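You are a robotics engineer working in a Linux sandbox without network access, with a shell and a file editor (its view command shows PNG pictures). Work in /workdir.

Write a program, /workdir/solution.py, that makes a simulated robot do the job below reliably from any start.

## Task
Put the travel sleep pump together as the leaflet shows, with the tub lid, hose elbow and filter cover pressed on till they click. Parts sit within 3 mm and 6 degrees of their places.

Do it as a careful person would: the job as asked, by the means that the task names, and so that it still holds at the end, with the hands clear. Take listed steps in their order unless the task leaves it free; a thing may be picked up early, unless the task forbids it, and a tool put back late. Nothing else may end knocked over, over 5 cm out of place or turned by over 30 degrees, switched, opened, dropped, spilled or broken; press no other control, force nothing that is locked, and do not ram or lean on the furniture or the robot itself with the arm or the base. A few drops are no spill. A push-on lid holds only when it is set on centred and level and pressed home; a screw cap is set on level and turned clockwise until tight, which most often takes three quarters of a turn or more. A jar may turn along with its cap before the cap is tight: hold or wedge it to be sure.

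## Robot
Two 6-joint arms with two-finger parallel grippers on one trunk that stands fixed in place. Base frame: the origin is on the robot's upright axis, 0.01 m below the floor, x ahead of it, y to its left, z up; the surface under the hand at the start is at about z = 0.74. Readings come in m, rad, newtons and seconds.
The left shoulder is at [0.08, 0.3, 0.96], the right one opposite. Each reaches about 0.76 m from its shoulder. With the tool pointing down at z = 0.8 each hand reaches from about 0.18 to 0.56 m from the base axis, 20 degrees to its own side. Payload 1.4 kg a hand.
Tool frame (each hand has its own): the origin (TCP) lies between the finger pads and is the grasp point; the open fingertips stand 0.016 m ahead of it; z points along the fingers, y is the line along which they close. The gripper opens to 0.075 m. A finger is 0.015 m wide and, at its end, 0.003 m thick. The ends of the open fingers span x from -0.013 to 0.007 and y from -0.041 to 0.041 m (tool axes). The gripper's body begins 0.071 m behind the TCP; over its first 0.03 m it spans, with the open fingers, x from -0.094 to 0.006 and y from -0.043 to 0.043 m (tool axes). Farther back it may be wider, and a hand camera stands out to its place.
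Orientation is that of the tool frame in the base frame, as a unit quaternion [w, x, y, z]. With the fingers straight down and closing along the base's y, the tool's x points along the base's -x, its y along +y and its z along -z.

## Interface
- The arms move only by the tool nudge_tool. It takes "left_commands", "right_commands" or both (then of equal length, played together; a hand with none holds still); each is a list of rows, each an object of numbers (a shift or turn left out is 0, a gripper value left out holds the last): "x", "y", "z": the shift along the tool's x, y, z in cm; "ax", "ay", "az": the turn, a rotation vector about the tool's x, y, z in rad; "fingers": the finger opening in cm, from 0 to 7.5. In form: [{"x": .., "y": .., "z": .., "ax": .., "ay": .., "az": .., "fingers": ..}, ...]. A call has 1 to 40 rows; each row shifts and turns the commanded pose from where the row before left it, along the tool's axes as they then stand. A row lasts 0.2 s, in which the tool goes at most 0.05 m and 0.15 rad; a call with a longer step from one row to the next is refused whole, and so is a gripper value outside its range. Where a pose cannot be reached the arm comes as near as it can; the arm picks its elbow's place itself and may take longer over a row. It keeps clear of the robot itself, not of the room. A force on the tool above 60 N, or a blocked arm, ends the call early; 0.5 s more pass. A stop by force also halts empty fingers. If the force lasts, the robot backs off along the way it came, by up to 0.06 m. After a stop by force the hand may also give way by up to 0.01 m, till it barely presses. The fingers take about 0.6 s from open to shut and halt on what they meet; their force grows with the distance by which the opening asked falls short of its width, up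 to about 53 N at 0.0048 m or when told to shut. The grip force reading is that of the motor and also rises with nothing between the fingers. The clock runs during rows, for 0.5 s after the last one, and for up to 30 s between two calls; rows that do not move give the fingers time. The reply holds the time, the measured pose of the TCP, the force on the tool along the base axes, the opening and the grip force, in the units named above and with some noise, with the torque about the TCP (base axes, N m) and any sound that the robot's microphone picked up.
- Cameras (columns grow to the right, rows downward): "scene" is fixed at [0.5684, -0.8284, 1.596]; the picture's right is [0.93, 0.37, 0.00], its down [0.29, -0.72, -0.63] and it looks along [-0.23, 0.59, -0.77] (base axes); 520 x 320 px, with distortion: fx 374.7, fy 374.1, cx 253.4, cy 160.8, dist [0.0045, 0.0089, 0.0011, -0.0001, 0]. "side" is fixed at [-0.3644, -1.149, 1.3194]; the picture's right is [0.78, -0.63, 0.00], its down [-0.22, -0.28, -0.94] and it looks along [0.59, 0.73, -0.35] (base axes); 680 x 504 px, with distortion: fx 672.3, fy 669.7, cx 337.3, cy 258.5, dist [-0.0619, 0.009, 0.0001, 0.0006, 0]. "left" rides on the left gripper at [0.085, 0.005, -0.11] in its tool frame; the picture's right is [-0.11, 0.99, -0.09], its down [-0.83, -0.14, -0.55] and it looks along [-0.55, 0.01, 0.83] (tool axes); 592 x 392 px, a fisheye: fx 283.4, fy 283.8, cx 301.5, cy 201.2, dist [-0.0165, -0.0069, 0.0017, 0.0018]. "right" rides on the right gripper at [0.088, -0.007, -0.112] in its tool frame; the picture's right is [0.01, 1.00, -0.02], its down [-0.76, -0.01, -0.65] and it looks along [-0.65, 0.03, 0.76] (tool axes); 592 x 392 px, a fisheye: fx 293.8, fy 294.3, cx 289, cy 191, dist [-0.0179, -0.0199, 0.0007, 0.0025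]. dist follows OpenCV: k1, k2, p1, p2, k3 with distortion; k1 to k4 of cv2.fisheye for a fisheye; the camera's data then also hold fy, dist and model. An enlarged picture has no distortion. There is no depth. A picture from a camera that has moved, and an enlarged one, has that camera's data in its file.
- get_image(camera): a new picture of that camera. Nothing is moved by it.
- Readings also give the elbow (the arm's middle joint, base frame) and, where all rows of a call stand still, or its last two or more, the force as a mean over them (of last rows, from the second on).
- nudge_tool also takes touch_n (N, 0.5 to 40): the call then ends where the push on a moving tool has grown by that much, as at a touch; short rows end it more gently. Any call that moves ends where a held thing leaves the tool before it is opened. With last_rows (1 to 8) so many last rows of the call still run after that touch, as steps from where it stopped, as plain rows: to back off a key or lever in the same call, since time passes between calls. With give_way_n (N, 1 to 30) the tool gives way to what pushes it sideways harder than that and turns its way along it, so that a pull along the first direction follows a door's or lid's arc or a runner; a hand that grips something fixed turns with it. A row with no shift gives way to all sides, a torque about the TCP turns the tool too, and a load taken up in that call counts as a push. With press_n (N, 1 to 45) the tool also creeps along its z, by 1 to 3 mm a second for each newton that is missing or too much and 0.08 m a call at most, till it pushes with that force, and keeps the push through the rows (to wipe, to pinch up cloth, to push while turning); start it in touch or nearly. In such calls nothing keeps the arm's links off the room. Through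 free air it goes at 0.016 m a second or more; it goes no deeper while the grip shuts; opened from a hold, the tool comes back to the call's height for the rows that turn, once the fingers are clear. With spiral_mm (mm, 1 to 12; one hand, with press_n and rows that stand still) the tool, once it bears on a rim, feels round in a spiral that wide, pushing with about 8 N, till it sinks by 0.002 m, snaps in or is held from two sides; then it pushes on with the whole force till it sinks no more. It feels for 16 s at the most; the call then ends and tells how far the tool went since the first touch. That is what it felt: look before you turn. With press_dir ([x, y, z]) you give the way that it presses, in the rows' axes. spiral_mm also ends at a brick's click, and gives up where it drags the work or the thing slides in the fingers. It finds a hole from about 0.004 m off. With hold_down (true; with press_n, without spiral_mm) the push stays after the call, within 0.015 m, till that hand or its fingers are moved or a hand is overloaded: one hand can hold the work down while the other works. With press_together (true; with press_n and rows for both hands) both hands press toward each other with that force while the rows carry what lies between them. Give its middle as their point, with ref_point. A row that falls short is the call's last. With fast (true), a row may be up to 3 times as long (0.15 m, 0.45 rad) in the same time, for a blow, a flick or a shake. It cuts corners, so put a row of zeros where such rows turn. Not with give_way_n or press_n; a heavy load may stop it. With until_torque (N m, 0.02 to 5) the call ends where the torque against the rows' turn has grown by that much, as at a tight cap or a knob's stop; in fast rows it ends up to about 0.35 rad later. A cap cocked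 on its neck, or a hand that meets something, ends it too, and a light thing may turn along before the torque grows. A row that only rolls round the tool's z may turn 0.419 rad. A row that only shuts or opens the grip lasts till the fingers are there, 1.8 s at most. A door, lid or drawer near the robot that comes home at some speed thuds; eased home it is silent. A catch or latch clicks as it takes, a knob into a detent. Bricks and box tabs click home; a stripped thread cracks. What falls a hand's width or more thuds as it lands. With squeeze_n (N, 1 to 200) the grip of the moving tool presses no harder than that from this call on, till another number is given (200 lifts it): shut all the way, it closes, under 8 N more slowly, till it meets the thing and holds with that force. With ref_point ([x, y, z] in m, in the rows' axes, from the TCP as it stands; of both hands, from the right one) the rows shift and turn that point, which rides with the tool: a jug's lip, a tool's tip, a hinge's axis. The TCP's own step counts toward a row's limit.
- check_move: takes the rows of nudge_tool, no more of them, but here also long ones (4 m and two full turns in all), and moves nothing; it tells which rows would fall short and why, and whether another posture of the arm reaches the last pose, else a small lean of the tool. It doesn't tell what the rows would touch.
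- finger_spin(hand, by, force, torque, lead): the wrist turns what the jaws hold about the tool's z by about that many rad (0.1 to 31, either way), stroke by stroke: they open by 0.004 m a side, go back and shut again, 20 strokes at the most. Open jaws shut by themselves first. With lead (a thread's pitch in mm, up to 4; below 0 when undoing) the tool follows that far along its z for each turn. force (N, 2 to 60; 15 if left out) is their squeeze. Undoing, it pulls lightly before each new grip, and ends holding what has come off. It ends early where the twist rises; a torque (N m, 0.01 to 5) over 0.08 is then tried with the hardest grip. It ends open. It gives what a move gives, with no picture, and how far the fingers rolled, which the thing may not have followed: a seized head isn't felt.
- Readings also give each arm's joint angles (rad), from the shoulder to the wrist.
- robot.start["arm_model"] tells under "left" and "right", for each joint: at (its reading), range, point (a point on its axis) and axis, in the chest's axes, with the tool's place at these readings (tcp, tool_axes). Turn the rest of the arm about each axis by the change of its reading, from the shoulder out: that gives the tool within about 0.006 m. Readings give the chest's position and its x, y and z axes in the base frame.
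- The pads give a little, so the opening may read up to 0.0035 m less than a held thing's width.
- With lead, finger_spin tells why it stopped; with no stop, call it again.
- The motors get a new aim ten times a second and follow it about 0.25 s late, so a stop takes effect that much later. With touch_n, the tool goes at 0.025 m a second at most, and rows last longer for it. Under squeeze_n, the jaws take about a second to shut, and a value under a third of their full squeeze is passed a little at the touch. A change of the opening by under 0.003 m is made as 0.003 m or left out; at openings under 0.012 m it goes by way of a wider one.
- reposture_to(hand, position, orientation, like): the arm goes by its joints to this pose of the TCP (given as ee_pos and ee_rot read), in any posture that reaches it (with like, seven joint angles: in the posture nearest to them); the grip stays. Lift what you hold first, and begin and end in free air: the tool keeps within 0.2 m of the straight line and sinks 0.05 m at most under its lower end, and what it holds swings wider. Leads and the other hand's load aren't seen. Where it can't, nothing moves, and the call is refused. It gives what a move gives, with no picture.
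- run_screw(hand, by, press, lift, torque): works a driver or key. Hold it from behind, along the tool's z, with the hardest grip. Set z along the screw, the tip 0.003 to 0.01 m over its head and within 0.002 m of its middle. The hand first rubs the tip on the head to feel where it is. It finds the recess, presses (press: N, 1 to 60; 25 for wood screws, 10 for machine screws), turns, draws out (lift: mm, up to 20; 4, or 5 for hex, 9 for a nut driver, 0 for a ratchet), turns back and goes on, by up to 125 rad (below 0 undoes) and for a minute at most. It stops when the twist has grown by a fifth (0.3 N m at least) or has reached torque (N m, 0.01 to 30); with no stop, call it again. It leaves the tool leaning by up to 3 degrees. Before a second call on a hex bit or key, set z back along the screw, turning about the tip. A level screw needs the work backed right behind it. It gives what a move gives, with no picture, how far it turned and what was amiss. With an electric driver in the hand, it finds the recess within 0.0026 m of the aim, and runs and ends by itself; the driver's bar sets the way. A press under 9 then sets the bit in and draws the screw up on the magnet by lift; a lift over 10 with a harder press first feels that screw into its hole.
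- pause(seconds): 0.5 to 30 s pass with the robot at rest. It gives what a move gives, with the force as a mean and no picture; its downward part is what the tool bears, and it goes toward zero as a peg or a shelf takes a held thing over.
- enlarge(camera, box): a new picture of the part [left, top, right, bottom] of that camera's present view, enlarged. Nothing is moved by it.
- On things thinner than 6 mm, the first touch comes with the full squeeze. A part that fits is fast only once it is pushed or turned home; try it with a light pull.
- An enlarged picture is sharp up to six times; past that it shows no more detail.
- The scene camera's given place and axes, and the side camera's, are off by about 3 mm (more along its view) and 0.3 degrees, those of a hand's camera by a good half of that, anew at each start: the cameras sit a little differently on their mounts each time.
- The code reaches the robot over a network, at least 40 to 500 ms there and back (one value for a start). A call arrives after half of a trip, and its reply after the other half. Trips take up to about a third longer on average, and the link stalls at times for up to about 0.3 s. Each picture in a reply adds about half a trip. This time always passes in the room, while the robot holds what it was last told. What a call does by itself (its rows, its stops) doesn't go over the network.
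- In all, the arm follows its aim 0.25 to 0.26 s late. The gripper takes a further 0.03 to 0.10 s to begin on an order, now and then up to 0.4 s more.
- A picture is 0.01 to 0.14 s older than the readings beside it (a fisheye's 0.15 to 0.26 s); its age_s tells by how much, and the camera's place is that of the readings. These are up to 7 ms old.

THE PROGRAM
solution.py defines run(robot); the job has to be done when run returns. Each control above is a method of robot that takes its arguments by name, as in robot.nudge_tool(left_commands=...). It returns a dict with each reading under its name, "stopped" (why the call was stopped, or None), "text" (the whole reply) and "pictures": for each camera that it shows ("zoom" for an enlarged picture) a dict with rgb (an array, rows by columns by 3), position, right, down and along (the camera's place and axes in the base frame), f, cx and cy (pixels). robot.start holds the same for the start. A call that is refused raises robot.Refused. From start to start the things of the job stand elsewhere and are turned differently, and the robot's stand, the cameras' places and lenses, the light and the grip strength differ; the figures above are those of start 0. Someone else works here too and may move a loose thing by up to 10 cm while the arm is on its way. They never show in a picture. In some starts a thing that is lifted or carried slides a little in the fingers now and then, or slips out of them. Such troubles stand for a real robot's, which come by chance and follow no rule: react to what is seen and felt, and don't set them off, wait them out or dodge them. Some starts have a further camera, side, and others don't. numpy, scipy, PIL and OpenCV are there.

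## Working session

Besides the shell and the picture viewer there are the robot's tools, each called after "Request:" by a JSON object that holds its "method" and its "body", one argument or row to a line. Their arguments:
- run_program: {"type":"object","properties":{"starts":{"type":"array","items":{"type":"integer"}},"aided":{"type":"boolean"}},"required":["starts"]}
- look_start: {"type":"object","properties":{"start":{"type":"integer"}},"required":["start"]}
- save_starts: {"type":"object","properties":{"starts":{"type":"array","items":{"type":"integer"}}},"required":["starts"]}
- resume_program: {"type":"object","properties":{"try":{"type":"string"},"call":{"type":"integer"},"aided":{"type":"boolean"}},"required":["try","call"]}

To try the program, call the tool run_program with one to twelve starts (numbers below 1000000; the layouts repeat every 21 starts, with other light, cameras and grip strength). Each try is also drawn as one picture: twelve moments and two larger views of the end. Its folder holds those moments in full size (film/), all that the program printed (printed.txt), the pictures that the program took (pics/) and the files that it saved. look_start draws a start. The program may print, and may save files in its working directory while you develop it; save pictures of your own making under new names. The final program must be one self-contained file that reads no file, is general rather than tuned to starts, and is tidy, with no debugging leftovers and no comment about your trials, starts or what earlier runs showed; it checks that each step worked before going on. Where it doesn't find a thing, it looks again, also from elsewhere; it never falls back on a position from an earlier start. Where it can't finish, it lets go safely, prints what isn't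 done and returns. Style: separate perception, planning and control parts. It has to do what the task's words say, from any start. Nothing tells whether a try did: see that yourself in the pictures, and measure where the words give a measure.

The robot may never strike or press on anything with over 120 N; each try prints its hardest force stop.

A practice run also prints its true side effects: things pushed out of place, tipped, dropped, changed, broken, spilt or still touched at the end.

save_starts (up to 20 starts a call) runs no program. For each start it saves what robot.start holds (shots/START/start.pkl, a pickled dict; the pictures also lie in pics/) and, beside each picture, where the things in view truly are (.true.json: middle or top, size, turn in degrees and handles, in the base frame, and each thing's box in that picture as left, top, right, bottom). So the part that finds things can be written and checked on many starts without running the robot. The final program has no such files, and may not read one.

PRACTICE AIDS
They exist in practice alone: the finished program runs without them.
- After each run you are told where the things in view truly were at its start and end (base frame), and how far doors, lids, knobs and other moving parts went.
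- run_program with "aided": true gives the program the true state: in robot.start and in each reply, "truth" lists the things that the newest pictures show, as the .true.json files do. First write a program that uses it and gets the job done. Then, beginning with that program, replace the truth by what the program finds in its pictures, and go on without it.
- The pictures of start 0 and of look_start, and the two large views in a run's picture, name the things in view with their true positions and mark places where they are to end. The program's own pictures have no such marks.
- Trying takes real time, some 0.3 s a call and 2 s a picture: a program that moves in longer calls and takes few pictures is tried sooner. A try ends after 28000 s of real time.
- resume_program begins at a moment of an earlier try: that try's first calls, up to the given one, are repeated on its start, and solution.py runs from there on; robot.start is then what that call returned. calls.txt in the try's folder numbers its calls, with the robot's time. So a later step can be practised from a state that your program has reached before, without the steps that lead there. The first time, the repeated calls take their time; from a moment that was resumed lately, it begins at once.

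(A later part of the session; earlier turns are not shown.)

```bash
cd /workdir && cat src/l_driver.py src/m_handling.py dev/seed.py dev/seeded.py dev/tracing.py dev/plan1.py
```

```text
from k_paths import *  # build: drop

# ======================================================================================
# Control: moving the arms, handling one part, and the job as a whole.
# ======================================================================================

STIFFNESS = np.array([350, 400, 330, 28, 28, 28])   # of the joints, N m / rad


class Mishap(Exception):
    """A step did not work; the job looks again and tries anew."""


class Driver:
    """Turns postures and true tool poses into rows, and keeps the world's readings up to date."""

    def __init__(self, robot, world, random):
        self.robot, self.world, self.random = robot, world, random
        self.aims = {arm: arm.read_tool(robot.start) for arm in world.arms.values()}
        self.trims = {arm: np.zeros(6) for arm in world.arms.values()}
        self.reply = robot.start
        self.clicks = 0

    def _send(self, arm, rows, **options):
        self.reply = self.robot.nudge_tool(**{arm.name + "_commands": rows}, **options)
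        self.clicks += "click" in self.reply["text"]
        for each in self.world.arms.values():
            self.world.move_arm(each, each.kinematics.solve(each.read_tool(self.reply)))
            each.opening = self.reply[each.name + "_opening"]
        if self.reply["stopped"]:
            self.aims[arm] = arm.read_tool(self.reply)
            raise Mishap(self.reply["stopped"])

    def force(self, arm):
        return np.array(self.reply[arm.name + "_wrist_force"])

    def follow(self, arm, postures, pace=1.0):
        """Goes from the present aim through the postures, easing off at both ends."""
        kinematics = arm.kinematics
        dense = fill_in([kinematics.solve(self.aims[arm]), *postures], 0.01)
        tools = kinematics.forward(dense)
        steps = inverse(tools[:-1]) @ tools[1:]
        efforts = np.maximum(np.linalg.norm(steps[:, :3, 3], axis=1) / 0.03,
                             np.linalg.norm(turn_vector(steps[:, :3, :3]), axis=1) / 0.13) / pace
        progress = np.append(0, np.cumsum(efforts + 1e-9))
        count = math.ceil(progress[-1]) + (3 if progress[-1] > 1.5 else 0)
        speeds = np.minimum(np.minimum(np.arange(count), np.arange(count)[::-1]) + 1, 4)
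        marks = np.cumsum(speeds) / speeds.sum() * progress[-1]
        rows = []
        for tool in kinematics.forward(np.column_stack([np.interp(marks, progress, joint) for joint in dense.T])):
            step = inverse(self.aims[arm]) @ tool
            numbers = [*step[:3, 3] * 100, *turn_vector(step[:3, :3])]
            rows.append(dict(zip(("x", "y", "z", "ax", "ay", "az"), map(float, numbers))))
            self.aims[arm] = tool
        rows.append({})
        for first in range(0, len(rows), 40):
            self._send(arm, rows[first:first + 40])

    def set_fingers(self, arm, opening, squeeze=None):
        options = {"squeeze_n": squeeze} if squeeze else {}
        self._send(arm, [{"fingers": float(min(opening, WIDEST) * 100)}, {}, {}], **options)

    @staticmethod
    def posture_for(arm, tool):
        posture, margin = arm.solve(tool)
        if margin < -0.06 or np.any(posture != np.clip(posture, *arm.kinematics.limits.T)):
            raise Mishap("a pose is out of the %s arm's reach" % arm.name)
        return posture

    def travel(self, arm, posture):
        waypoints = plan_path(self.world, arm, posture, self.random)
        if waypoints is None:
            raise Mishap("no way is free for the %s arm" % arm.name)
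        self.trims[arm] = np.zeros(6)
        self.follow(arm, waypoints[1:], 0.8 if self.world.held_by(arm) else 1.0)

    def move(self, arm, tool, pace=0.25):
        """A short straight move of the tool."""
        start = arm.pose()
        shares = np.linspace(0, 1, 2 + int(gap(start, tool)[0] / (15 * MM)))[1:]
        self.follow(arm, [self.posture_for(arm, blend(start, tool, share)) + self.trims[arm] for share in shares], pace)

    def settle(self, arm, tool, tolerance=0.7 * MM, tries=8):
        """Moves through free air till the readings show the tool at the pose."""
        for attempt in range(tries):
            if attempt >= 2:
                self.trims[arm] += 0.4 * np.clip(self.posture_for(arm, tool) - arm.posture, -0.02, 0.02)
            # The arm corrects itself only in calls that move, hence the slight rise and fall.
            self.move(arm, shifted(tool, 0.15 * MM * (-1) ** attempt * UP))
            miss = (arm.pose()[:3, 3] - tool[:3, 3]) * (1, 1, 0.6)
            if np.linalg.norm(miss) < tolerance and gap(arm.pose(), tool)[1] < tolerance / (55 * MM):
                return

    def rise(self, arm, height):
        """Goes straight up, or as nearly so as the arm's reach allows."""
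        self.follow(arm, [raised(arm, arm.posture, share * height) for share in (0.25, 0.5, 1)], 0.35)

    def push_down(self, arm, tool, force):
        """Bends the soft joints against what the fingertips rest on, so that they push straight down with that force."""
        posture = self.posture_for(arm, tool)
        bends = arm.kinematics.levers(posture, TIP_CORNERS[1]) @ (-force * UP) / STIFFNESS
        self.follow(arm, [np.clip(posture + self.trims[arm] + bends, *arm.kinematics.limits.T)], 0.15)
from l_driver import *  # build: drop

NUDGED = spread([5 * MM, 5 * MM, 1.5 * MM], [1.5 * DEG, 1.5 * DEG, 5 * DEG])     # what may befall a loose thing
PUMP_NUDGED = spread([2 * MM, 2 * MM, 0], [0, 0, 1 * DEG])
SLIPPED = spread([2.5 * MM, 0.5 * MM, 2.5 * MM], [1.5 * DEG, 4 * DEG, 1.5 * DEG])  # and a held one, in tool axes
LET_GO = spread([1.5 * MM, 1.5 * MM, 3 * MM], 2.5 * DEG)


class Handler:
    """Takes, carries, seats and presses single parts."""

    def __init__(self, world, eyes, driver, random):
        self.world, self.eyes, self.driver, self.random = world, eyes, driver, random

    def other(self, arm):
        return next(other for other in self.world.arms.values() if other is not arm)

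    def cameras(self, arm):
        return arm.name, self.other(arm).name, "scene"

    def confirm(self, name, doubt, cameras):
        """Makes sure that a thing still is where it was, give or take the doubt."""
        self.world.loosen(name, doubt)
        if self.eyes.look_at(name, cameras) is False:
            raise Mishap("the %s is not where it was" % name)

    def stand_by(self, arm, tools, body):
        """Gets the other arm out of the way of these tool poses, to where it can watch the body."""
        postures = [self.driver.posture_for(arm, tool) for tool in tools]
        above = [raised(arm, posture, 0.1) for posture in postures]
        busy = [*fill_in([arm.posture, *above], 0.4), *postures]
        sight = body.pivot() - (tools[-1] @ arm.mount)[:3, 3]
        viewpoint = plan_viewpoint(self.world, self.other(arm), apply(body.pose, body.shape.points * body.scale),
                                   0.3, self.random, busy, [sight])
        if viewpoint is not None:
            self.driver.travel(self.other(arm), viewpoint)

    def pick(self, part, leg):
        arm, world, driver = leg.arm, self.world, self.driver

        def grasp(height):
            return shifted(world.body(part.name).pose @ leg.grasp, height * UP)

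        self.stand_by(arm, [grasp(0), leg.end.body.pose @ leg.grasp], leg.end.body)
        driver.set_fingers(arm, WIDEST)
        driver.travel(arm, driver.posture_for(arm, grasp(HOVER)))
        for height in (HOVER / 2, 0):
            self.confirm(part.name, NUDGED if height else NUDGED / 9, (arm.name, "scene"))
            distance, angle = gap(world.body(part.name).pose, leg.start.body.pose)
            if distance > 6 * MM or angle > 7 * DEG:
                raise Mishap("the %s lies otherwise than was planned for" % part.name)
            if height:
                driver.set_fingers(arm, wide_opening(leg.width))
            driver.settle(arm, grasp(height + 4 * MM), 1.5 * MM)
        driver.settle(arm, grasp(0))
        if gap(arm.pose(), grasp(0))[0] > 3 * MM:
            raise Mishap("the fingers did not get to the %s" % part.name)
        driver.set_fingers(arm, 0, part.squeeze)
        if not leg.width - 4 * MM < arm.opening < leg.width + 3 * MM:
            raise Mishap("the fingers closed to %.1f mm on the %s" % (arm.opening / MM, part.name))
        in_hand = inverse(arm.pose()) @ world.body(part.name).pose @ leg.grasp
        in_hand = pose(in_hand[:3, 3] * (1, 0, 1), turn(turn_vector(in_hand[:3, :3]) * (0, 1, 0))) @ inverse(leg.grasp)
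        world.put(part.name, arm.pose() @ in_hand, SLIPPED / 9, arm)
        driver.rise(arm, HOVER)
        self.confirm(part.name, SLIPPED, (arm.name, "scene"))

    def place(self, part, leg):
        arm, world, driver = leg.arm, self.world, self.driver
        lead = part.lead * world.scale if leg.end.seat else 3 * MM

        def goal():
            return world.nearest_seat(part, leg.end.body.pose) if leg.end.seat else leg.end.body.pose

        def tool(height):
            return shifted(goal(), height * UP) @ inverse(world.things[part.name].anchor)

        def look(share):
            if leg.end.seat:
                self.confirm(PUMP, PUMP_NUDGED * share, self.cameras(arm))
            self.confirm(part.name, SLIPPED * share, self.cameras(arm))

        driver.travel(arm, driver.posture_for(arm, tool(lead + 20 * MM)))
        look(1)
        for attempt in range(4):
            driver.settle(arm, tool(lead + 5 * MM), 1.2 * MM)
            look(0.3 if attempt else 0.05)
            driver.settle(arm, tool(lead + 2.5 * MM), 0.6 * MM)
            height = self.lower(part, arm, goal(), tool, leg.short - (0 if leg.end.seat else 6 * MM))
            if not leg.end.seat or height < max(leg.short + 1.5 * MM, lead - 5 * MM) or part.clicks and height < lead:
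                break
            driver.move(arm, tool(lead + 5 * MM))
        else:
            raise Mishap("the %s does not go into its guides" % part.name)
        self.let_go(part, arm, leg.width, world.things[PUMP] if leg.end.seat else None)

    def lower(self, part, arm, goal, tool, bottom):
        """Lowers the held part step by step till it is down or bears on something; gives its height over the goal."""
        def height():
            return self.world.body(part.name).pose[2, 3] - goal[2, 3]

        aim = height()
        while height() > bottom + 0.3 * MM and height() - aim < 4 * MM:
            aim = max(aim - 3 * MM, min(bottom - 0.7 * MM, aim - 1 * MM))
            self.driver.move(arm, tool(aim), 0.08)
        return height()

    def let_go(self, part, arm, width, parent):
        frame = self.world.body(part.name).pose
        self.driver.move(arm, arm.pose())
        self.world.put(part.name, frame, LET_GO, parent)
        self.driver.set_fingers(arm, loose_opening(width))
        self.driver.rise(arm, HOVER)

    def push(self, part, spot, opening, force):
        """Pushes down on a spot of a seated part with the fingertips, till it clicks or the force is reached."""
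        world, driver = self.world, self.driver

        def place():
            return apply(world.body(part.name).pose, spot * world.scale)

        plan = plan_push(world, part.name, place(), opening, self.random)
        if plan is None:
            raise Mishap("no hand can push on the %s" % part.name)
        arm, rotation = plan
        self.stand_by(arm, [tool_on_spot(rotation, place())], world.body(part.name))
        driver.set_fingers(arm, 50 * MM)
        driver.travel(arm, driver.posture_for(arm, tool_on_spot(rotation, place() + 25 * MM * UP)))
        self.confirm(PUMP, PUMP_NUDGED, (arm.name,))
        driver.set_fingers(arm, opening, 20)
        driver.settle(arm, tool_on_spot(rotation, place() + 3 * MM * UP), MM)
        clicks = driver.clicks
        asked = 0
        while driver.clicks == clicks and asked < 1.5 * force and driver.force(arm)[2] < force:
            asked += min(force / 2, 6)
            driver.push_down(arm, tool_on_spot(rotation, place() - asked * 0.08 * MM * UP), asked)
        driver.move(arm, tool_on_spot(rotation, place() + 2 * MM * UP), 0.15)
        driver.rise(arm, 30 * MM)
        return driver.clicks > clicks
import sys,pickle,time; sys.path[:0]=['/workdir/src','/workdir/dev']
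from j_planner import *
from truthlib import truth
import json,glob
np.set_printoptions(precision=3,suppress=True,linewidth=200)
SC=[1.0349,.9852,.9803,1.0143,.9443,.9889,.9549,.9258,1.015,.9454,.9247,.9247,.9658,1.005,1.0503,.9306,1.031,.9258,1.049,.9399,.9961]
def boards(s):
    B={}
    for k in(s%21,s%21+21):
      for f in glob.glob(f'/workdir/shots/{k}/pics/*.true.json'):
        for t in json.load(open(f))['things']:
            if t['name']=='parts board': B[tuple(t['centre'])]=t
    return list(B.values())
def candidates(name,t,sc):
    sh=SHAPES[name]; Z=turns(2,t['yaw']*DEG)
    if t['tilt']<45: Rs=[Z]
    else: Rs=[turns(2,(t['yaw']+a)*DEG)@r for r,h,st in resting_poses(sh) if abs(r[2,2])<.5 and st>.12 for a in range(0,360,90)]
    return [pose(t['centre']-R@sh.middle*sc,R) for R in Rs]
def truthd(s):
    T=truth(s); T[PUMP]=T.pop('travel sleep pump'); return T
def put_boards(w,s):
    for b in boards(s): w.put('tub board' if b['size'][2]/SC[s%21]>.02 else 'filter board',level_pose((*b['centre'][:2],b['foot_top_z'][0]),b['yaw']*DEG),spread(.002,[.001,.001,.02]))
from tracing import *
from seed import truthd,candidates,put_boards,SC
import traceback
def setup(robot):
    t0={t['name']:t for t in robot.start['truth']}; c=np.array(t0['travel sleep pump']['centre'])
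    s=min(range(21),key=lambda s:np.linalg.norm(truthd(s)[PUMP]['centre']-c)); T=truthd(s); T.update(t0)
    rnd=np.random.default_rng(0); w=World(robot.start); e=Eyes(robot,w); d=Driver(robot,w,rnd); H=Handler(w,e,d,rnd)
    for h in HANDS: log('fingers',e.find_own_fingers(h),rel(w.arms[h].mount,w.cameras[h].anchor))
    w.scale=SC[s]; w.covariance[0,0]=.01**2
    w.put(PUMP,candidates(PUMP,T[PUMP],w.scale)[0],spread([.002,.002,.002],[1e-3,1e-3,.02])); put_boards(w,s)
    for p in PARTS: w.put(p.name,candidates(p.name,T[p.name],w.scale)[0],spread(.002,.03+T[p.name]['tilt']%45*DEG))
    e.look_at(PUMP,['scene','side'])
    P=apply(w.body(PUMP).pose,SHAPES[PUMP].points)
    for h in HANDS:
        a=w.arms[h]; un=[]; home=a.posture
        for i in range(3):
            d.travel(a,plan_viewpoint(w,a,P,.3,rnd,unlike=un)); e.look_at(PUMP,[h]); un.append(P.mean(0)-w.cameras[h].pose()[:3,3])
        for n in T:
            if n in w.things and T[n]['tilt']>45 and (T[n]['centre'][1]>0)==(h=='left'):
                Q=apply(w.body(n).pose,SHAPES[n].points); d.travel(a,plan_viewpoint(w,a,Q,.22,rnd)); pic=e.close_up(h,Q,.025); pic.pose=w.cameras[h].pose()
                fs=[Fit([(pic,Body(SHAPES[n],w.scale,c),e.blocks(n))],spread([.005,.005,.002],[.05,.05,.1])) for c in candidates(n,T[n],w.scale)]
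                f=max(fs,key=lambda f:f.support); log(n,[round(f.support,2) for f in fs]); w.put(n,f.body.pose,spread(.003,.05)); e.measure(pic,n)
        d.travel(a,home); log(h,'errors',a.errors*1e3)
    log('scale',w.scale,SC[s])
    return w,e,d,H,rnd
def run(robot,names=None):
    w,e,d,H,rnd=setup(robot)
    def say(*a): print(*a); log('##',*a)
    def state(p,arm):
        w.loosen(p.name,LET_GO); w.loosen(PUMP,PUMP_NUDGED); e.look_at(PUMP,H.cameras(arm)); ok=e.look_at(p.name,H.cameras(arm)); B=w.body(p.name).pose; say('  seat error',p.name,ok,rel(w.nearest_seat(p,B),B))
    for p in PARTS:
        if names and not any(n in p.name for n in names): continue
        for attempt in range(4):
            try:
                legs=Router(w,p,rnd).legs()
                if not legs: say('no route',p.name); break
                l=legs[0]; say(p.name,len(legs),l.arm.name,'w%.1f short %.1f cost %.1f'%(l.width*1e3,l.short*1e3,l.cost),'tcp',l.grasp[:3,3]*1e3,'z',l.grasp[:3,2]*10)
                H.pick(p,l); H.place(p,l)
                if l.end.seat:
                    state(p,l.arm)
                    if p.clicks: say('click',H.push(p,*p.pushes[0],45)); d.set_fingers(l.arm,.07); state(p,l.arm)
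                    break
                H.confirm(p.name,LET_GO,H.cameras(l.arm))
            except Mishap as m:
                say('MISHAP',m)
                if w.held_by(l.arm): H.let_go(p,l.arm,l.width,None); break
                d.set_fingers(l.arm,wide_opening(l.width)); d.rise(l.arm,.04)
"""dev-only tracing: logs fits and calls, saves overlays"""
import sys,os; sys.path[:0]=['/workdir/src','/workdir/dev']
import h_eyes,l_driver
from m_handling import *
from viz import draw
np.set_printoptions(precision=1,suppress=True,linewidth=200)
LOG=open('trace.txt','w',buffering=1); os.makedirs('ov',exist_ok=True); N=[0,0]; LAST={}
def log(*a): print(*a,file=LOG)
def v6(v): return '[%.1f %.1f %.1f|%.1f %.1f %.1f]'%(*(v[:3]*1e3),*(v[3:]/DEG))
def rel(a,b): d=inverse(a)@b; return v6(np.r_[d[:3,3],turn_vector(d[:3,:3])])
_l=Eyes._learn
def _learn(self,fit,*a): LAST['fit']=fit; return _l(self,fit,*a)
Eyes._learn=_learn
_m=Eyes.measure
def measure(self,picture,name,*a,**k):
    cam=self.world.cameras[picture.camera].pose(); bl=self.blocks(name)
    ok=_m(self,picture,name,*a,**k); f=LAST['fit']; N[0]+=1
    log(f'  fit{N[0]} {picture.camera} {name} sup {f.support:.2f} shown {f.shown:.2f} {v6(f.vector)}', '' if ok else 'REJECT')
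    keep=picture.pose; picture.pose=cam
    cv2.imwrite(f'ov/{N[0]}.jpg',draw(picture,[f.body],bl,300,f'{N[0]} {picture.camera} {f.support:.2f}')); picture.pose=keep
    return ok
Eyes.measure=measure
_s=Driver._send
def _send(self,arm,rows,**o):
    try: _s(self,arm,rows,**o)
    finally:
        r=self.reply; t=arm.read_tool(r); w=self.world; held=w.held_by(arm); extra=''
        if held and PUMP in w.things:
            p=next(p for p in PARTS if p.name==held); B=w.body(held).pose; S=w.nearest_seat(p,B)
            if gap(S,B)[0]<.1: extra='seat'+rel(S,B)
        who=[f.f_code.co_name for f in (sys._getframe(i) for i in(1,2,3))]
        snd=[l for l in r['text'].split('\n') if 'sound' in l or 'click' in l or 'thud' in l]
        log(f"t{r['clock']:.0f} {arm.name[0]} {'<'.join(x for x in who if x not in('follow','move'))} n{len(rows)} z{(arm.pose()[2,3]-(w.table_height() if PUMP in w.things else 0))*1e3:.1f} err{(t[:3,3]-self.aims[arm][:3,3])*1e3} {gap(t,self.aims[arm])[1]/DEG:.1f}° F{self.force(arm).round().astype(int)} o{arm.opening*1e3:.1f}",extra,*snd,r['stopped'] or '')
Driver._send=_send
from seed import *
def tilt(T): return math.degrees(math.acos(min(1,-T[2,2])))*(1 if T[2,0]<0 else -1)
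for s in map(int,sys.argv[1:]):
    w=World(pickle.load(open(f'shots/{s}/start.pkl','rb'))); w.scale=SC[s]; T=truthd(s); put_boards(w,s)
    for n in [PUMP]+[p.name for p in PARTS]: w.put(n,candidates(n,T[n],w.scale)[0],spread(.001,.01))
    out=[];t0=time.time()
    for p in PARTS:
        L=Router(w,p,np.random.default_rng(0)).legs()
        if len(L)!=1 or L[0].cost>4: out.append(p.name.replace(' filter','').split()[-1][:4]+' '+'+'.join(f'{l.arm.name[0].upper()}{l.width*1e3:.0f}({tilt(l.start.body.pose@l.grasp):.0f}'+(f',{tilt(l.end.body.pose@l.grasp):.0f}' if T[p.name]['tilt']>45 else '')+f'){l.cost:.1f}' for l in L))
        w.put(p.name,w.seats(p)[0],spread(.001,.01),w.things[PUMP])
    print(s,'|'.join(out),'%.0fs'%(time.time()-t0),flush=True)
```

```bash
cd /workdir && cat dev/viz.py dev/mont.py dev/truthlib.py dev/calib.py; ls runs/014_start2 runs/014_start2/film; wc runs/014_start2/trace.txt; cat runs/014_start2/printed.txt
```

```text
import sys; sys.path.insert(0,'/workdir/src')
from f_fit import *
from mont import mont
NB=np.zeros((0,6,4))
def draw(pic,bodies,blocks=NB,n=900,txt=None,gamma=.7):
    im=np.ascontiguousarray((255*(pic.rgb[...,::-1]/255.)**gamma).astype(np.uint8))
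    for b,col in zip(bodies,itertools.cycle([(0,0,255),(0,255,0),(255,0,255),(0,255,255),(255,128,0)])):
        c=Contour(pic,b,np.vstack([blocks]+[o.blocks() for o in bodies if o is not b]),n)
        for p in c.pixels: cv2.circle(im,(int(p[0]*16),int(p[1]*16)),10,col,-1,cv2.LINE_AA,4)
    if txt: cv2.putText(im,txt,(5,22),0,.7,(0,255,255),2)
    return im
import sys,cv2,numpy as np
def mont(ims,cols,out=None,scale=1):
    ims=[cv2.imread(i) if isinstance(i,str) else i for i in ims]
    h=max(i.shape[0] for i in ims);w=max(i.shape[1] for i in ims)
    ims=[cv2.copyMakeBorder(i,0,h-i.shape[0],0,w-i.shape[1],cv2.BORDER_CONSTANT) for i in ims]
    while len(ims)%cols: ims.append(ims[0]*0)
    m=np.vstack([np.hstack(ims[i:i+cols]) for i in range(0,len(ims),cols)])
    if scale!=1:m=cv2.resize(m,None,fx=scale,fy=scale,interpolation=cv2.INTER_CUBIC if scale>1 else cv2.INTER_AREA)
    if out: cv2.imwrite(out,m)
    return m
if __name__=='__main__':
    mont(sys.argv[4:],int(sys.argv[2]),sys.argv[1],float(sys.argv[3]))
import json,glob
def truth(s):
    d={}
    for f in glob.glob(f'/workdir/shots/{s%21}/pics/*.true.json'):
        for t in json.load(open(f))['things']: d[t['name']]=t
    return d
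import sys; sys.path.insert(0,'/workdir/dev')
from rig import *
from models import *
from viz import *
from truthlib import truth
def fingers(tool,op):
    B=[]
    for sg in(1,-1):
        pl=np.array([[1,0,0,.012],[0,0,1,.02],[0,-sg,0,-op/2+.003],[*unit([-.087,0,.081]),0],[*unit([0,sg,.3]),0],[0,0,-1,.12]])
        pl[3,3]=pl[3,:3]@[-.016,0,.018]; pl[4,3]=pl[4,:3]@[0,sg*(op/2+.007),.016]; B.append(pl)
    B.append(box_planes((-.1,-.06,-.2),(.006,.06,-.068)))
    return carry_planes(tool,np.array(B))
def shiftsearch(pic,body,blocks,R=0.035):
    best=None
    z=np.median(Contour(pic,body,blocks,100).zoom)
    (gx,gy),fl=pic.slopes(1.0)
    a=(gx*gx).sum(2);b=(gy*gy).sum(2);c=(gx*gy).sum(2);n=a+b+4*fl**2
    F=cv2.GaussianBlur(np.dstack([(a-b)/n,2*c/n]),(0,0),z*.8*MM); r=int(R*z)
    F=cv2.copyMakeBorder(F,r,r,r,r,cv2.BORDER_CONSTANT); d=unit(body.pivot()-pic.pose[:3,3])
    for ang in np.arange(-6,7,2)*DEG:
        bb=body.moved(np.r_[0,0,0,d*ang]); C=Contour(pic,bb,blocks,400)
        T=np.zeros((*pic.rgb.shape[:2],2),np.float32); n=C.normals; px=C.pixels.round().astype(int)
        T[px[:,1],px[:,0]]=np.c_[n[:,0]**2-n[:,1]**2,2*n[:,0]*n[:,1]]*C.weights[:,None]
        S=cv2.matchTemplate(F,T,cv2.TM_CCORR); _,v,_,loc=cv2.minMaxLoc(S)
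        if best is None or v>best[0]:
            depth=apply(inverse(pic.pose),bb.pivot())[2]
            d2=unit(bb.pivot()+pic.pose[:3,:2]@((np.array(loc)-r)/pic.focal*depth)-pic.pose[:3,3])
            best=v,bb.at(small_motion(np.r_[0,0,0,np.cross(d,d2)],pic.pose[:3,3])@bb.pose)
    return best[1]
def adjust(build,p,V,iters=(4,3,2,1.5,1,1,1),fixed=()):
    keys=[k for k in p if k not in fixed]; p=dict(p)
    for reach in iters:
        sh=build(p); D=[(build({**p,k:p[k]+.01}).ends-sh.ends)/.01 for k in keys]
        nk=len(keys); H=np.zeros((nk+6*len(V),)*2); g=np.zeros(len(H)); sup=[]
        for i,v in enumerate(V):
            v[1]=Body(sh,v[1].scale,v[1].pose); b=v[1]
            e=Evidence([v],b.pivot(),reach*MM,1500); c=e.contours[0]
            mis,mat,w=e._matches(np.zeros(6),reach*MM/3 if reach>1 else 0); mat=mat*e.strengths; shs=mat/(mat.sum(-1,keepdims=True)+.15)
            J=np.zeros((len(w),len(H))); J[:,nk+6*i:nk+6*i+6]=e.rates
            for j,d in enumerate(D):
                dp=(d[c.edges,1]*(1-c.shares[:,None])+d[c.edges,0]*c.shares[:,None])*b.scale@b.pose[:3,:3].T; J[:,j]=(dp*c.pulls).sum(1)
            W=e.weights/w**2*.1; H+=(J.T*(shs.sum(1)*W))@J; g+=((shs*mis).sum(1)*W)@J; sup.append(e.support(np.zeros(6),.3*MM))
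        H+=np.diag([1.]*nk+[1e4,1e4,1e4,100,100,100]*len(V)); x=np.linalg.solve(H,g)
        for j,k in enumerate(keys): p[k]=max(p[k]+x[j],.11) if p[k]>0 else p[k]+x[j]
        for i,v in enumerate(V): v[1]=v[1].moved(x[nk+6*i:nk+6*i+6])
    sd=np.sqrt(np.diag(np.linalg.inv(H)))
    print(np.round(sup,2),' '.join(f'{k}={p[k]:.2f}' + (f'(±{sd[j]:.1f})' if sd[j]>.2 else '') for j,k in enumerate(keys)))
    return p
if __name__=='__main__':
  for name in sys.argv[1:]:
    name=[n for n in M if name in n][0]; build,p=M[name]; V=[]
    for f,st,sc in(('006_start0',0,1.0349),('007_start19',19,.9399)):
        t=truth(st)[name]
        for l in pickle.load(open(f'/workdir/runs/{f}/log.pkl','rb')):
            if l['tag']!=name and not(name.startswith('travel') and l['tag']=='bay'): continue
            pic=Picture(l['pic']); sh=build(p); bl=fingers(l['tool']['right'],.075) if l['cam']=='right' else NB
            Rs=[turn([0,0,t['yaw']*DEG])]
            if 'elbow' in name: Rs=[turn([0,0,(t['yaw']+a)*DEG])@turn([0,sg*90*DEG,0])@turn([0,0,-sg*10*DEG]) for a in range(0,360,90) for sg in(1,-1)]
            fs=[Fit([(pic,shiftsearch(pic,Body(sh,sc,pose(t['centre']-R@sh.middle*sc,R)),bl),bl)],spread(.003,3*DEG)) for R in Rs]
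            V.append([pic,max(fs,key=lambda f:f.support).body,bl])
    for rep in range(3):
        p=adjust(build,p,V,(4,3,2,1.5,1,1) if rep==0 else (2,1.5,1,1,1))
        for v in V: v[1]=Fit([v],spread(.003,3*DEG),count=500).body
    p=adjust(build,p,V,(1,1,1))
    pickle.dump((p,[(v[0].__dict__.update(_slopes={}) or v[0],v[1].scale,v[1].pose,v[2]) for v in V]),open(f'/workdir/dev/cal_{name.split()[-1] if "filter" not in name.split()[-1] else name.split()[0]}.pkl','wb'))
    mont([draw(v[0],[v[1]],v[2])[:592,:592] for v in V[::max(1,len(V)//6)][:6]],3,'/workdir/view/a.png',.85)
runs/014_start2:
calls.txt
film
film.png
ov
pics
printed.txt
solution.py
trace.txt

runs/014_start2/film:
00_0s.png
01_28s.png
02_73s.png
03_99s.png
04_155s.png
05_199s.png
06_278s.png
07_379s.png
08_473s.png
09_586s.png
10_815s.png
11_938s.png
  662  9502 55057 runs/014_start2/trace.txt
water tub 1 right w2.9 short 0.0 cost 2.1 tcp [26.937 18.646 47.504] z [-0.    -1.994 -9.799]
MISHAP stopped in row 2 (right hand): the held thing left the tool; the commanded pose is now the measured one
baffle 1 right w3.4 short 22.0 cost 2.4 tcp [-2.643  0.    42.94 ] z [ 3.023  0.    -9.532]
MISHAP no way is free for the right arm
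no route tub seal
tub lid 1 right w29.4 short 0.0 cost 3.1 tcp [-3.483  0.    34.429] z [ 3.443  0.    -9.389]
MISHAP the fingers did not get to the tub lid
tub lid 1 right w29.4 short 0.0 cost 3.2 tcp [-1.193  0.689 33.955] z [-0.252  0.145 -9.996]
MISHAP the fingers did not get to the tub lid
tub lid 1 right w29.4 short 0.0 cost 3.1 tcp [-3.406 -0.913 34.413] z [ 3.153  0.845 -9.452]
MISHAP the fingers closed to 7.2 mm on the tub lid
tub lid 1 right w29.4 short 0.0 cost 3.1 tcp [-3.256 -0.872 34.316] z [ 2.443  0.655 -9.675]
MISHAP the fingers closed to 7.2 mm on the tub lid
hose elbow 2 left w46.5 short 0.0 cost 4.9 tcp [ 6.476 10.043 37.947] z [-6.127  0.    -7.903]
hose elbow 1 left w26.5 short 0.0 cost 1.6 tcp [ 0.121  0.453 33.066] z [ 0.394  1.472 -9.883]
  seat error hose elbow False [-0.7 1.3 -0.5|0.2 0.1 -0.1]
click False
  seat error hose elbow False [-0.7 1.3 -0.5|0.2 0.1 -0.1]
pleated filter 1 left w5.9 short 0.0 cost 2.2 tcp [ 5.471  0.    32.3  ] z [-2.042  0.    -9.789]
  seat error pleated filter True [-1.0 0.3 8.2|0.4 5.5 0.1]
coarse filter 1 left w43.2 short 6.0 cost 4.5 tcp [ 0.     4.139 35.163] z [-0.    -5.869 -8.096]
MISHAP the coarse filter lies otherwise than was planned for
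coarse filter 1 left w43.2 short 6.0 cost 4.6 tcp [ 0.     5.23  35.923] z [-0.    -6.428 -7.66 ]
  seat error coarse filter True [0.5 -0.5 8.6|0.2 -0.4 0.1]
filter cover 1 left w35.3 short 0.0 cost 2.0 tcp [-0.039  0.    23.724] z [-3.928  0.    -9.196]
  seat error filter cover True [-0.4 0.9 1.9|1.7 0.9 0.8]
MISHAP no hand can push on the filter cover
filter cover 1 left w35.4 short 0.0 cost 2.0 tcp [ 3.053  0.    23.875] z [-3.953  0.    -9.186]
  seat error filter cover True [-0.1 0.3 1.6|1.3 0.8 -0.4]
MISHAP no hand can push on the filter cover
filter cover 1 left w35.4 short 0.0 cost 2.0 tcp [ 2.964  0.    23.972] z [-3.02   0.    -9.533]
  seat error filter cover True [-2.0 -1.2 11.3|7.2 -4.1 -0.2]
click False
  seat error filter cover True [-3.1 0.8 11.7|-3.5 -2.4 -3.8]
```

View /workdir/start0/pics/000_scene.png

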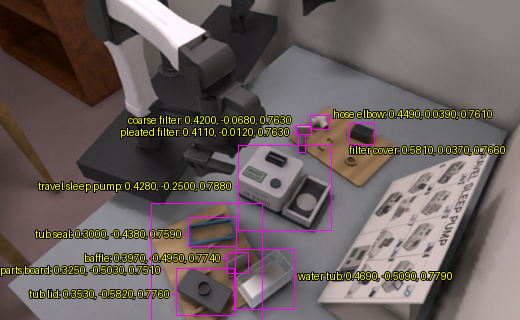

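```bash
cd /workdir && grep -n "##" runs/014_start2/trace.txt | cut -c1-60 | sed -n 14,30p; awk 'NR>=283 && NR<=345' runs/014_start2/trace.txt | cut -c1-150
```

```text
189:## hose elbow 2 left w46.5 short 0.0 cost 4.9 tcp [ 6.47
232:## hose elbow 1 left w26.5 short 0.0 cost 1.6 tcp [ 0.12
292:##   seat error hose elbow False [-0.7 1.3 -0.5|0.2 0.1 
316:## click False
322:##   seat error hose elbow False [-0.7 1.3 -0.5|0.2 0.1 
323:## pleated filter 1 left w5.9 short 0.0 cost 2.2 tcp [ 5
387:##   seat error pleated filter True [-1.0 0.3 8.2|0.4 5.
388:## coarse filter 1 left w43.2 short 6.0 cost 4.5 tcp [ 0
394:## MISHAP the coarse filter lies otherwise than was plan
397:## coarse filter 1 left w43.2 short 6.0 cost 4.6 tcp [ 0
445:##   seat error coarse filter True [0.5 -0.5 8.6|0.2 -0.
446:## filter cover 1 left w35.3 short 0.0 cost 2.0 tcp [-0.
514:##   seat error filter cover True [-0.4 0.9 1.9|1.7 0.9 
515:## MISHAP no hand can push on the filter cover
518:## filter cover 1 left w35.4 short 0.0 cost 2.0 tcp [ 3.
576:##   seat error filter cover True [-0.1 0.3 1.6|1.3 0.8 
577:## MISHAP no hand can push on the filter cover
t473 l _send n2 z124.3 err[-1.774  1.123 -1.072] 0.7° F[0 0 1] o25.5 seat[-1.5 1.0 0.4|0.2 0.1 -0.1] 
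t474 l _send n2 z123.4 err[-2.573  1.132 -0.967] 0.7° F[1 0 2] o25.5 seat[-0.7 1.3 -0.5|0.2 0.1 -0.1] 
t475 l _send n2 z124.5 err[-3.086  1.402 -2.161] 0.9° F[-1  1  0] o25.5 seat[-0.8 2.3 0.6|0.2 0.1 -0.2] 
t477 l _send<set_fingers<let_go n3 z124.7 err[-2.986  1.702 -1.961] 0.8° F[ 3 -2  0] o32.4  
t479 l _send<rise n9 z166.5 err[-3.241  2.334 -3.455] 0.7° F[ 0  0 -2] o32.4  
  fit37 left pump sup 0.85 shown 0.42 [0.2 -0.5 0.6|-0.0 0.1 -0.1] 
  fit38 scene pump sup 0.83 shown 0.30 [-0.3 0.4 0.0|0.1 -0.2 -0.0] 
  fit39 left hose elbow sup 0.27 shown 0.63 [7.5 -3.8 3.2|-5.9 -6.3 2.0] REJECT
  fit40 scene hose elbow sup 0.33 shown 0.58 [5.3 1.5 -5.5|7.1 -2.0 -4.9] REJECT
##   seat error hose elbow False [-0.7 1.3 -0.5|0.2 0.1 -0.1]
t483 r _send<travel n12 z197.9 err[-11.096  -2.374 -18.42 ] 3.4° F[4 0 1] o49.8  
t484 l _send<set_fingers<push n3 z166.3 err[-2.941  2.434 -3.155] 0.6° F[ 0  0 -2] o50.5  
t489 l _send<travel n19 z177.3 err[-3.173  0.897 -0.076] 0.5° F[1 0 1] o50.5  
  fit41 left pump sup 0.67 shown 0.54 [0.3 -0.0 0.2|0.3 -0.4 -0.2] 
t493 l _send<set_fingers<push n3 z176.5 err[-2.273  1.397 -0.876] 0.6° F[0 0 0] o0.0  
t495 l _send n7 z153.8 err[-2.46   2.085 -1.338] 0.5° F[ 0 -1  1] o0.0  
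t496 l _send n2 z152.6 err[-2.869  2.175 -2.225] 0.5° F[0 0 1] o0.0  
t497 l _send n2 z153.1 err[-2.414  2.228 -2.979] 0.5° F[-3  2 -1] o0.0  
t498 l _send n2 z153.8 err[-1.116  1.77  -2.631] 0.6° F[-4  4 -2] o0.0  
t500 l _send<push_down n6 z148.0 err[-2.164  2.904 -1.956] 0.6° F[-2  2  0] o0.0  
t501 l _send<push_down n2 z145.7 err[-2.594  1.575 -0.564] 0.6° F[-3  3 -1] o0.0  
t502 l _send<push_down n2 z140.7 err[-2.792  1.624 -2.002] 0.7° F[-4  3  0] o0.0  
t503 l _send<push_down n2 z137.0 err[-2.762  1.548 -2.069] 0.6° F[-1  2  0] o0.0  
t504 l _send<push_down n2 z133.7 err[-2.203  1.148 -1.766] 0.6° F[-1  2  0] o0.0  
t505 l _send<push_down n2 z130.5 err[-2.915  1.925 -1.494] 0.6° F[-2  2  1] o0.0  
t506 l _send<push_down n2 z126.7 err[-2.401  1.077 -1.751] 0.7° F[-3  4  0] o0.0  
t507 l _send<push_down n2 z122.7 err[-1.957  1.108 -2.34 ] 0.6° F[-2  2  1] o0.0  
t508 l _send<push_down n2 z119.3 err[-2.487  1.315 -2.26 ] 0.5° F[-3  2  0] o0.0  
t509 l _send<push_down n2 z116.9 err[-2.389  1.399 -1.212] 0.5° F[1 0 1] o0.0  
t510 l _send<push_down n2 z113.3 err[-2.664  2.062 -1.496] 0.5° F[-3  3  0] o0.0  
t511 l _send<push_down n2 z110.3 err[-2.312  2.402 -1.112] 0.5° F[ 1 -1  0] o0.0  
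t515 l _send n16 z152.8 err[-1.926  1.867 -2.965] 0.9° F[ 4 -2  0] o0.0  
t517 l _send<rise n7 z178.9 err[-2.536  0.547 -3.986] 0.6° F[-1  0 -2] o0.0  
## click False
t519 l _send<set_fingers<run n3 z180.4 err[-1.936  0.747 -2.486] 0.6° F[1 0 0] o69.8  
  fit42 left pump sup 0.66 shown 0.51 [0.4 0.3 0.6|0.0 -0.3 0.2] 
  fit43 scene pump sup 0.84 shown 0.54 [-0.0 0.2 0.2|0.0 0.1 0.2] 
  fit44 left hose elbow sup 0.32 shown 0.68 [5.1 -0.8 -11.9|-2.7 0.6 4.8] REJECT
  fit45 scene hose elbow sup 0.27 shown 0.70 [6.3 0.1 -9.4|-3.2 0.2 -9.0] REJECT
##   seat error hose elbow False [-0.7 1.3 -0.5|0.2 0.1 -0.1]
## pleated filter 1 left w5.9 short 0.0 cost 2.2 tcp [ 5.471  0.    32.3  ] z [-2.042  0.    -9.789]
t528 r _send<travel n14 z134.1 err[-8.214 -2.344 -7.452] 4.2° F[0 0 2] o49.8  
t529 l _send<set_fingers<pick n3 z180.0 err[-1.836  0.847 -2.586] 0.6° F[0 0 0] o74.8  
t534 l _send<travel n20 z86.6 err[0.067 1.07  1.329] 0.4° F[1 0 1] o74.8  
  fit46 left pleated filter sup 0.87 shown 1.00 [-2.3 1.5 1.3|0.0 0.1 -0.1] 
  fit47 scene pleated filter sup 0.77 shown 0.89 [0.1 -1.2 -0.7|-0.1 -0.3 -0.2] 
t538 l _send<set_fingers<pick n3 z84.8 err[0.367 1.97  0.129] 0.7° F[1 1 0] o25.9  
t540 l _send n7 z68.0 err[-0.995  2.427  0.931] 0.6° F[0 0 2] o25.9  
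t541 l _send n2 z67.2 err[-0.699  2.522  0.505] 0.6° F[0 1 2] o25.9  
t542 l _send n2 z67.0 err[-0.377  3.035  0.147] 0.8° F[-4  0  0] o25.9  
t543 l _send n2 z66.8 err[-0.313  3.153  0.309] 0.9° F[-3  1  0] o25.9  
  fit48 left pleated filter sup 0.80 shown 1.00 [-0.0 -1.2 0.1|-0.6 -0.6 -0.5] 
  fit49 scene pleated filter sup 0.79 shown 0.85 [-0.1 0.4 0.4|0.2 0.2 0.2] 
t546 l _send n7 z45.1 err[-1.147  3.477  0.549] 1.0° F[0 0 2] o25.9  
t546 l _send n2 z45.1 err[-1.248  3.516  0.888] 1.0° F[0 0 1] o25.9  
t548 l _send n2 z44.6 err[-0.325  3.393  0.377] 0.8° F[-3  1  1] o25.9  
t548 l _send n2 z40.6 err[-0.995  3.106  0.386] 0.9° F[-1  0  1] o25.9  
t550 l _send n2 z40.7 err[-0.793  3.814  0.793] 0.9° F[-2  0  1] o25.9  
t551 l _send n2 z40.7 err[-0.839  3.841  0.572] 1.0° F[-1  0  2] o25.9  
t552 l _send n2 z39.4 err[-1.781  3.769 -0.45 ] 1.0° F[1 0 0] o25.9  
t553 l _send n2 z39.6 err[-1.789  3.441 -0.927] 1.0° F[-1  1  0] o25.9  
t554 l _send n2 z39.6 err[-2.035  3.412 -0.982] 1.1° F[-1  0  0] o25.9  
t555 l _send n2 z39.8 err[-2.183  3.98  -1.44 ] 1.1° F[ 0  0 -2] o25.9  
```

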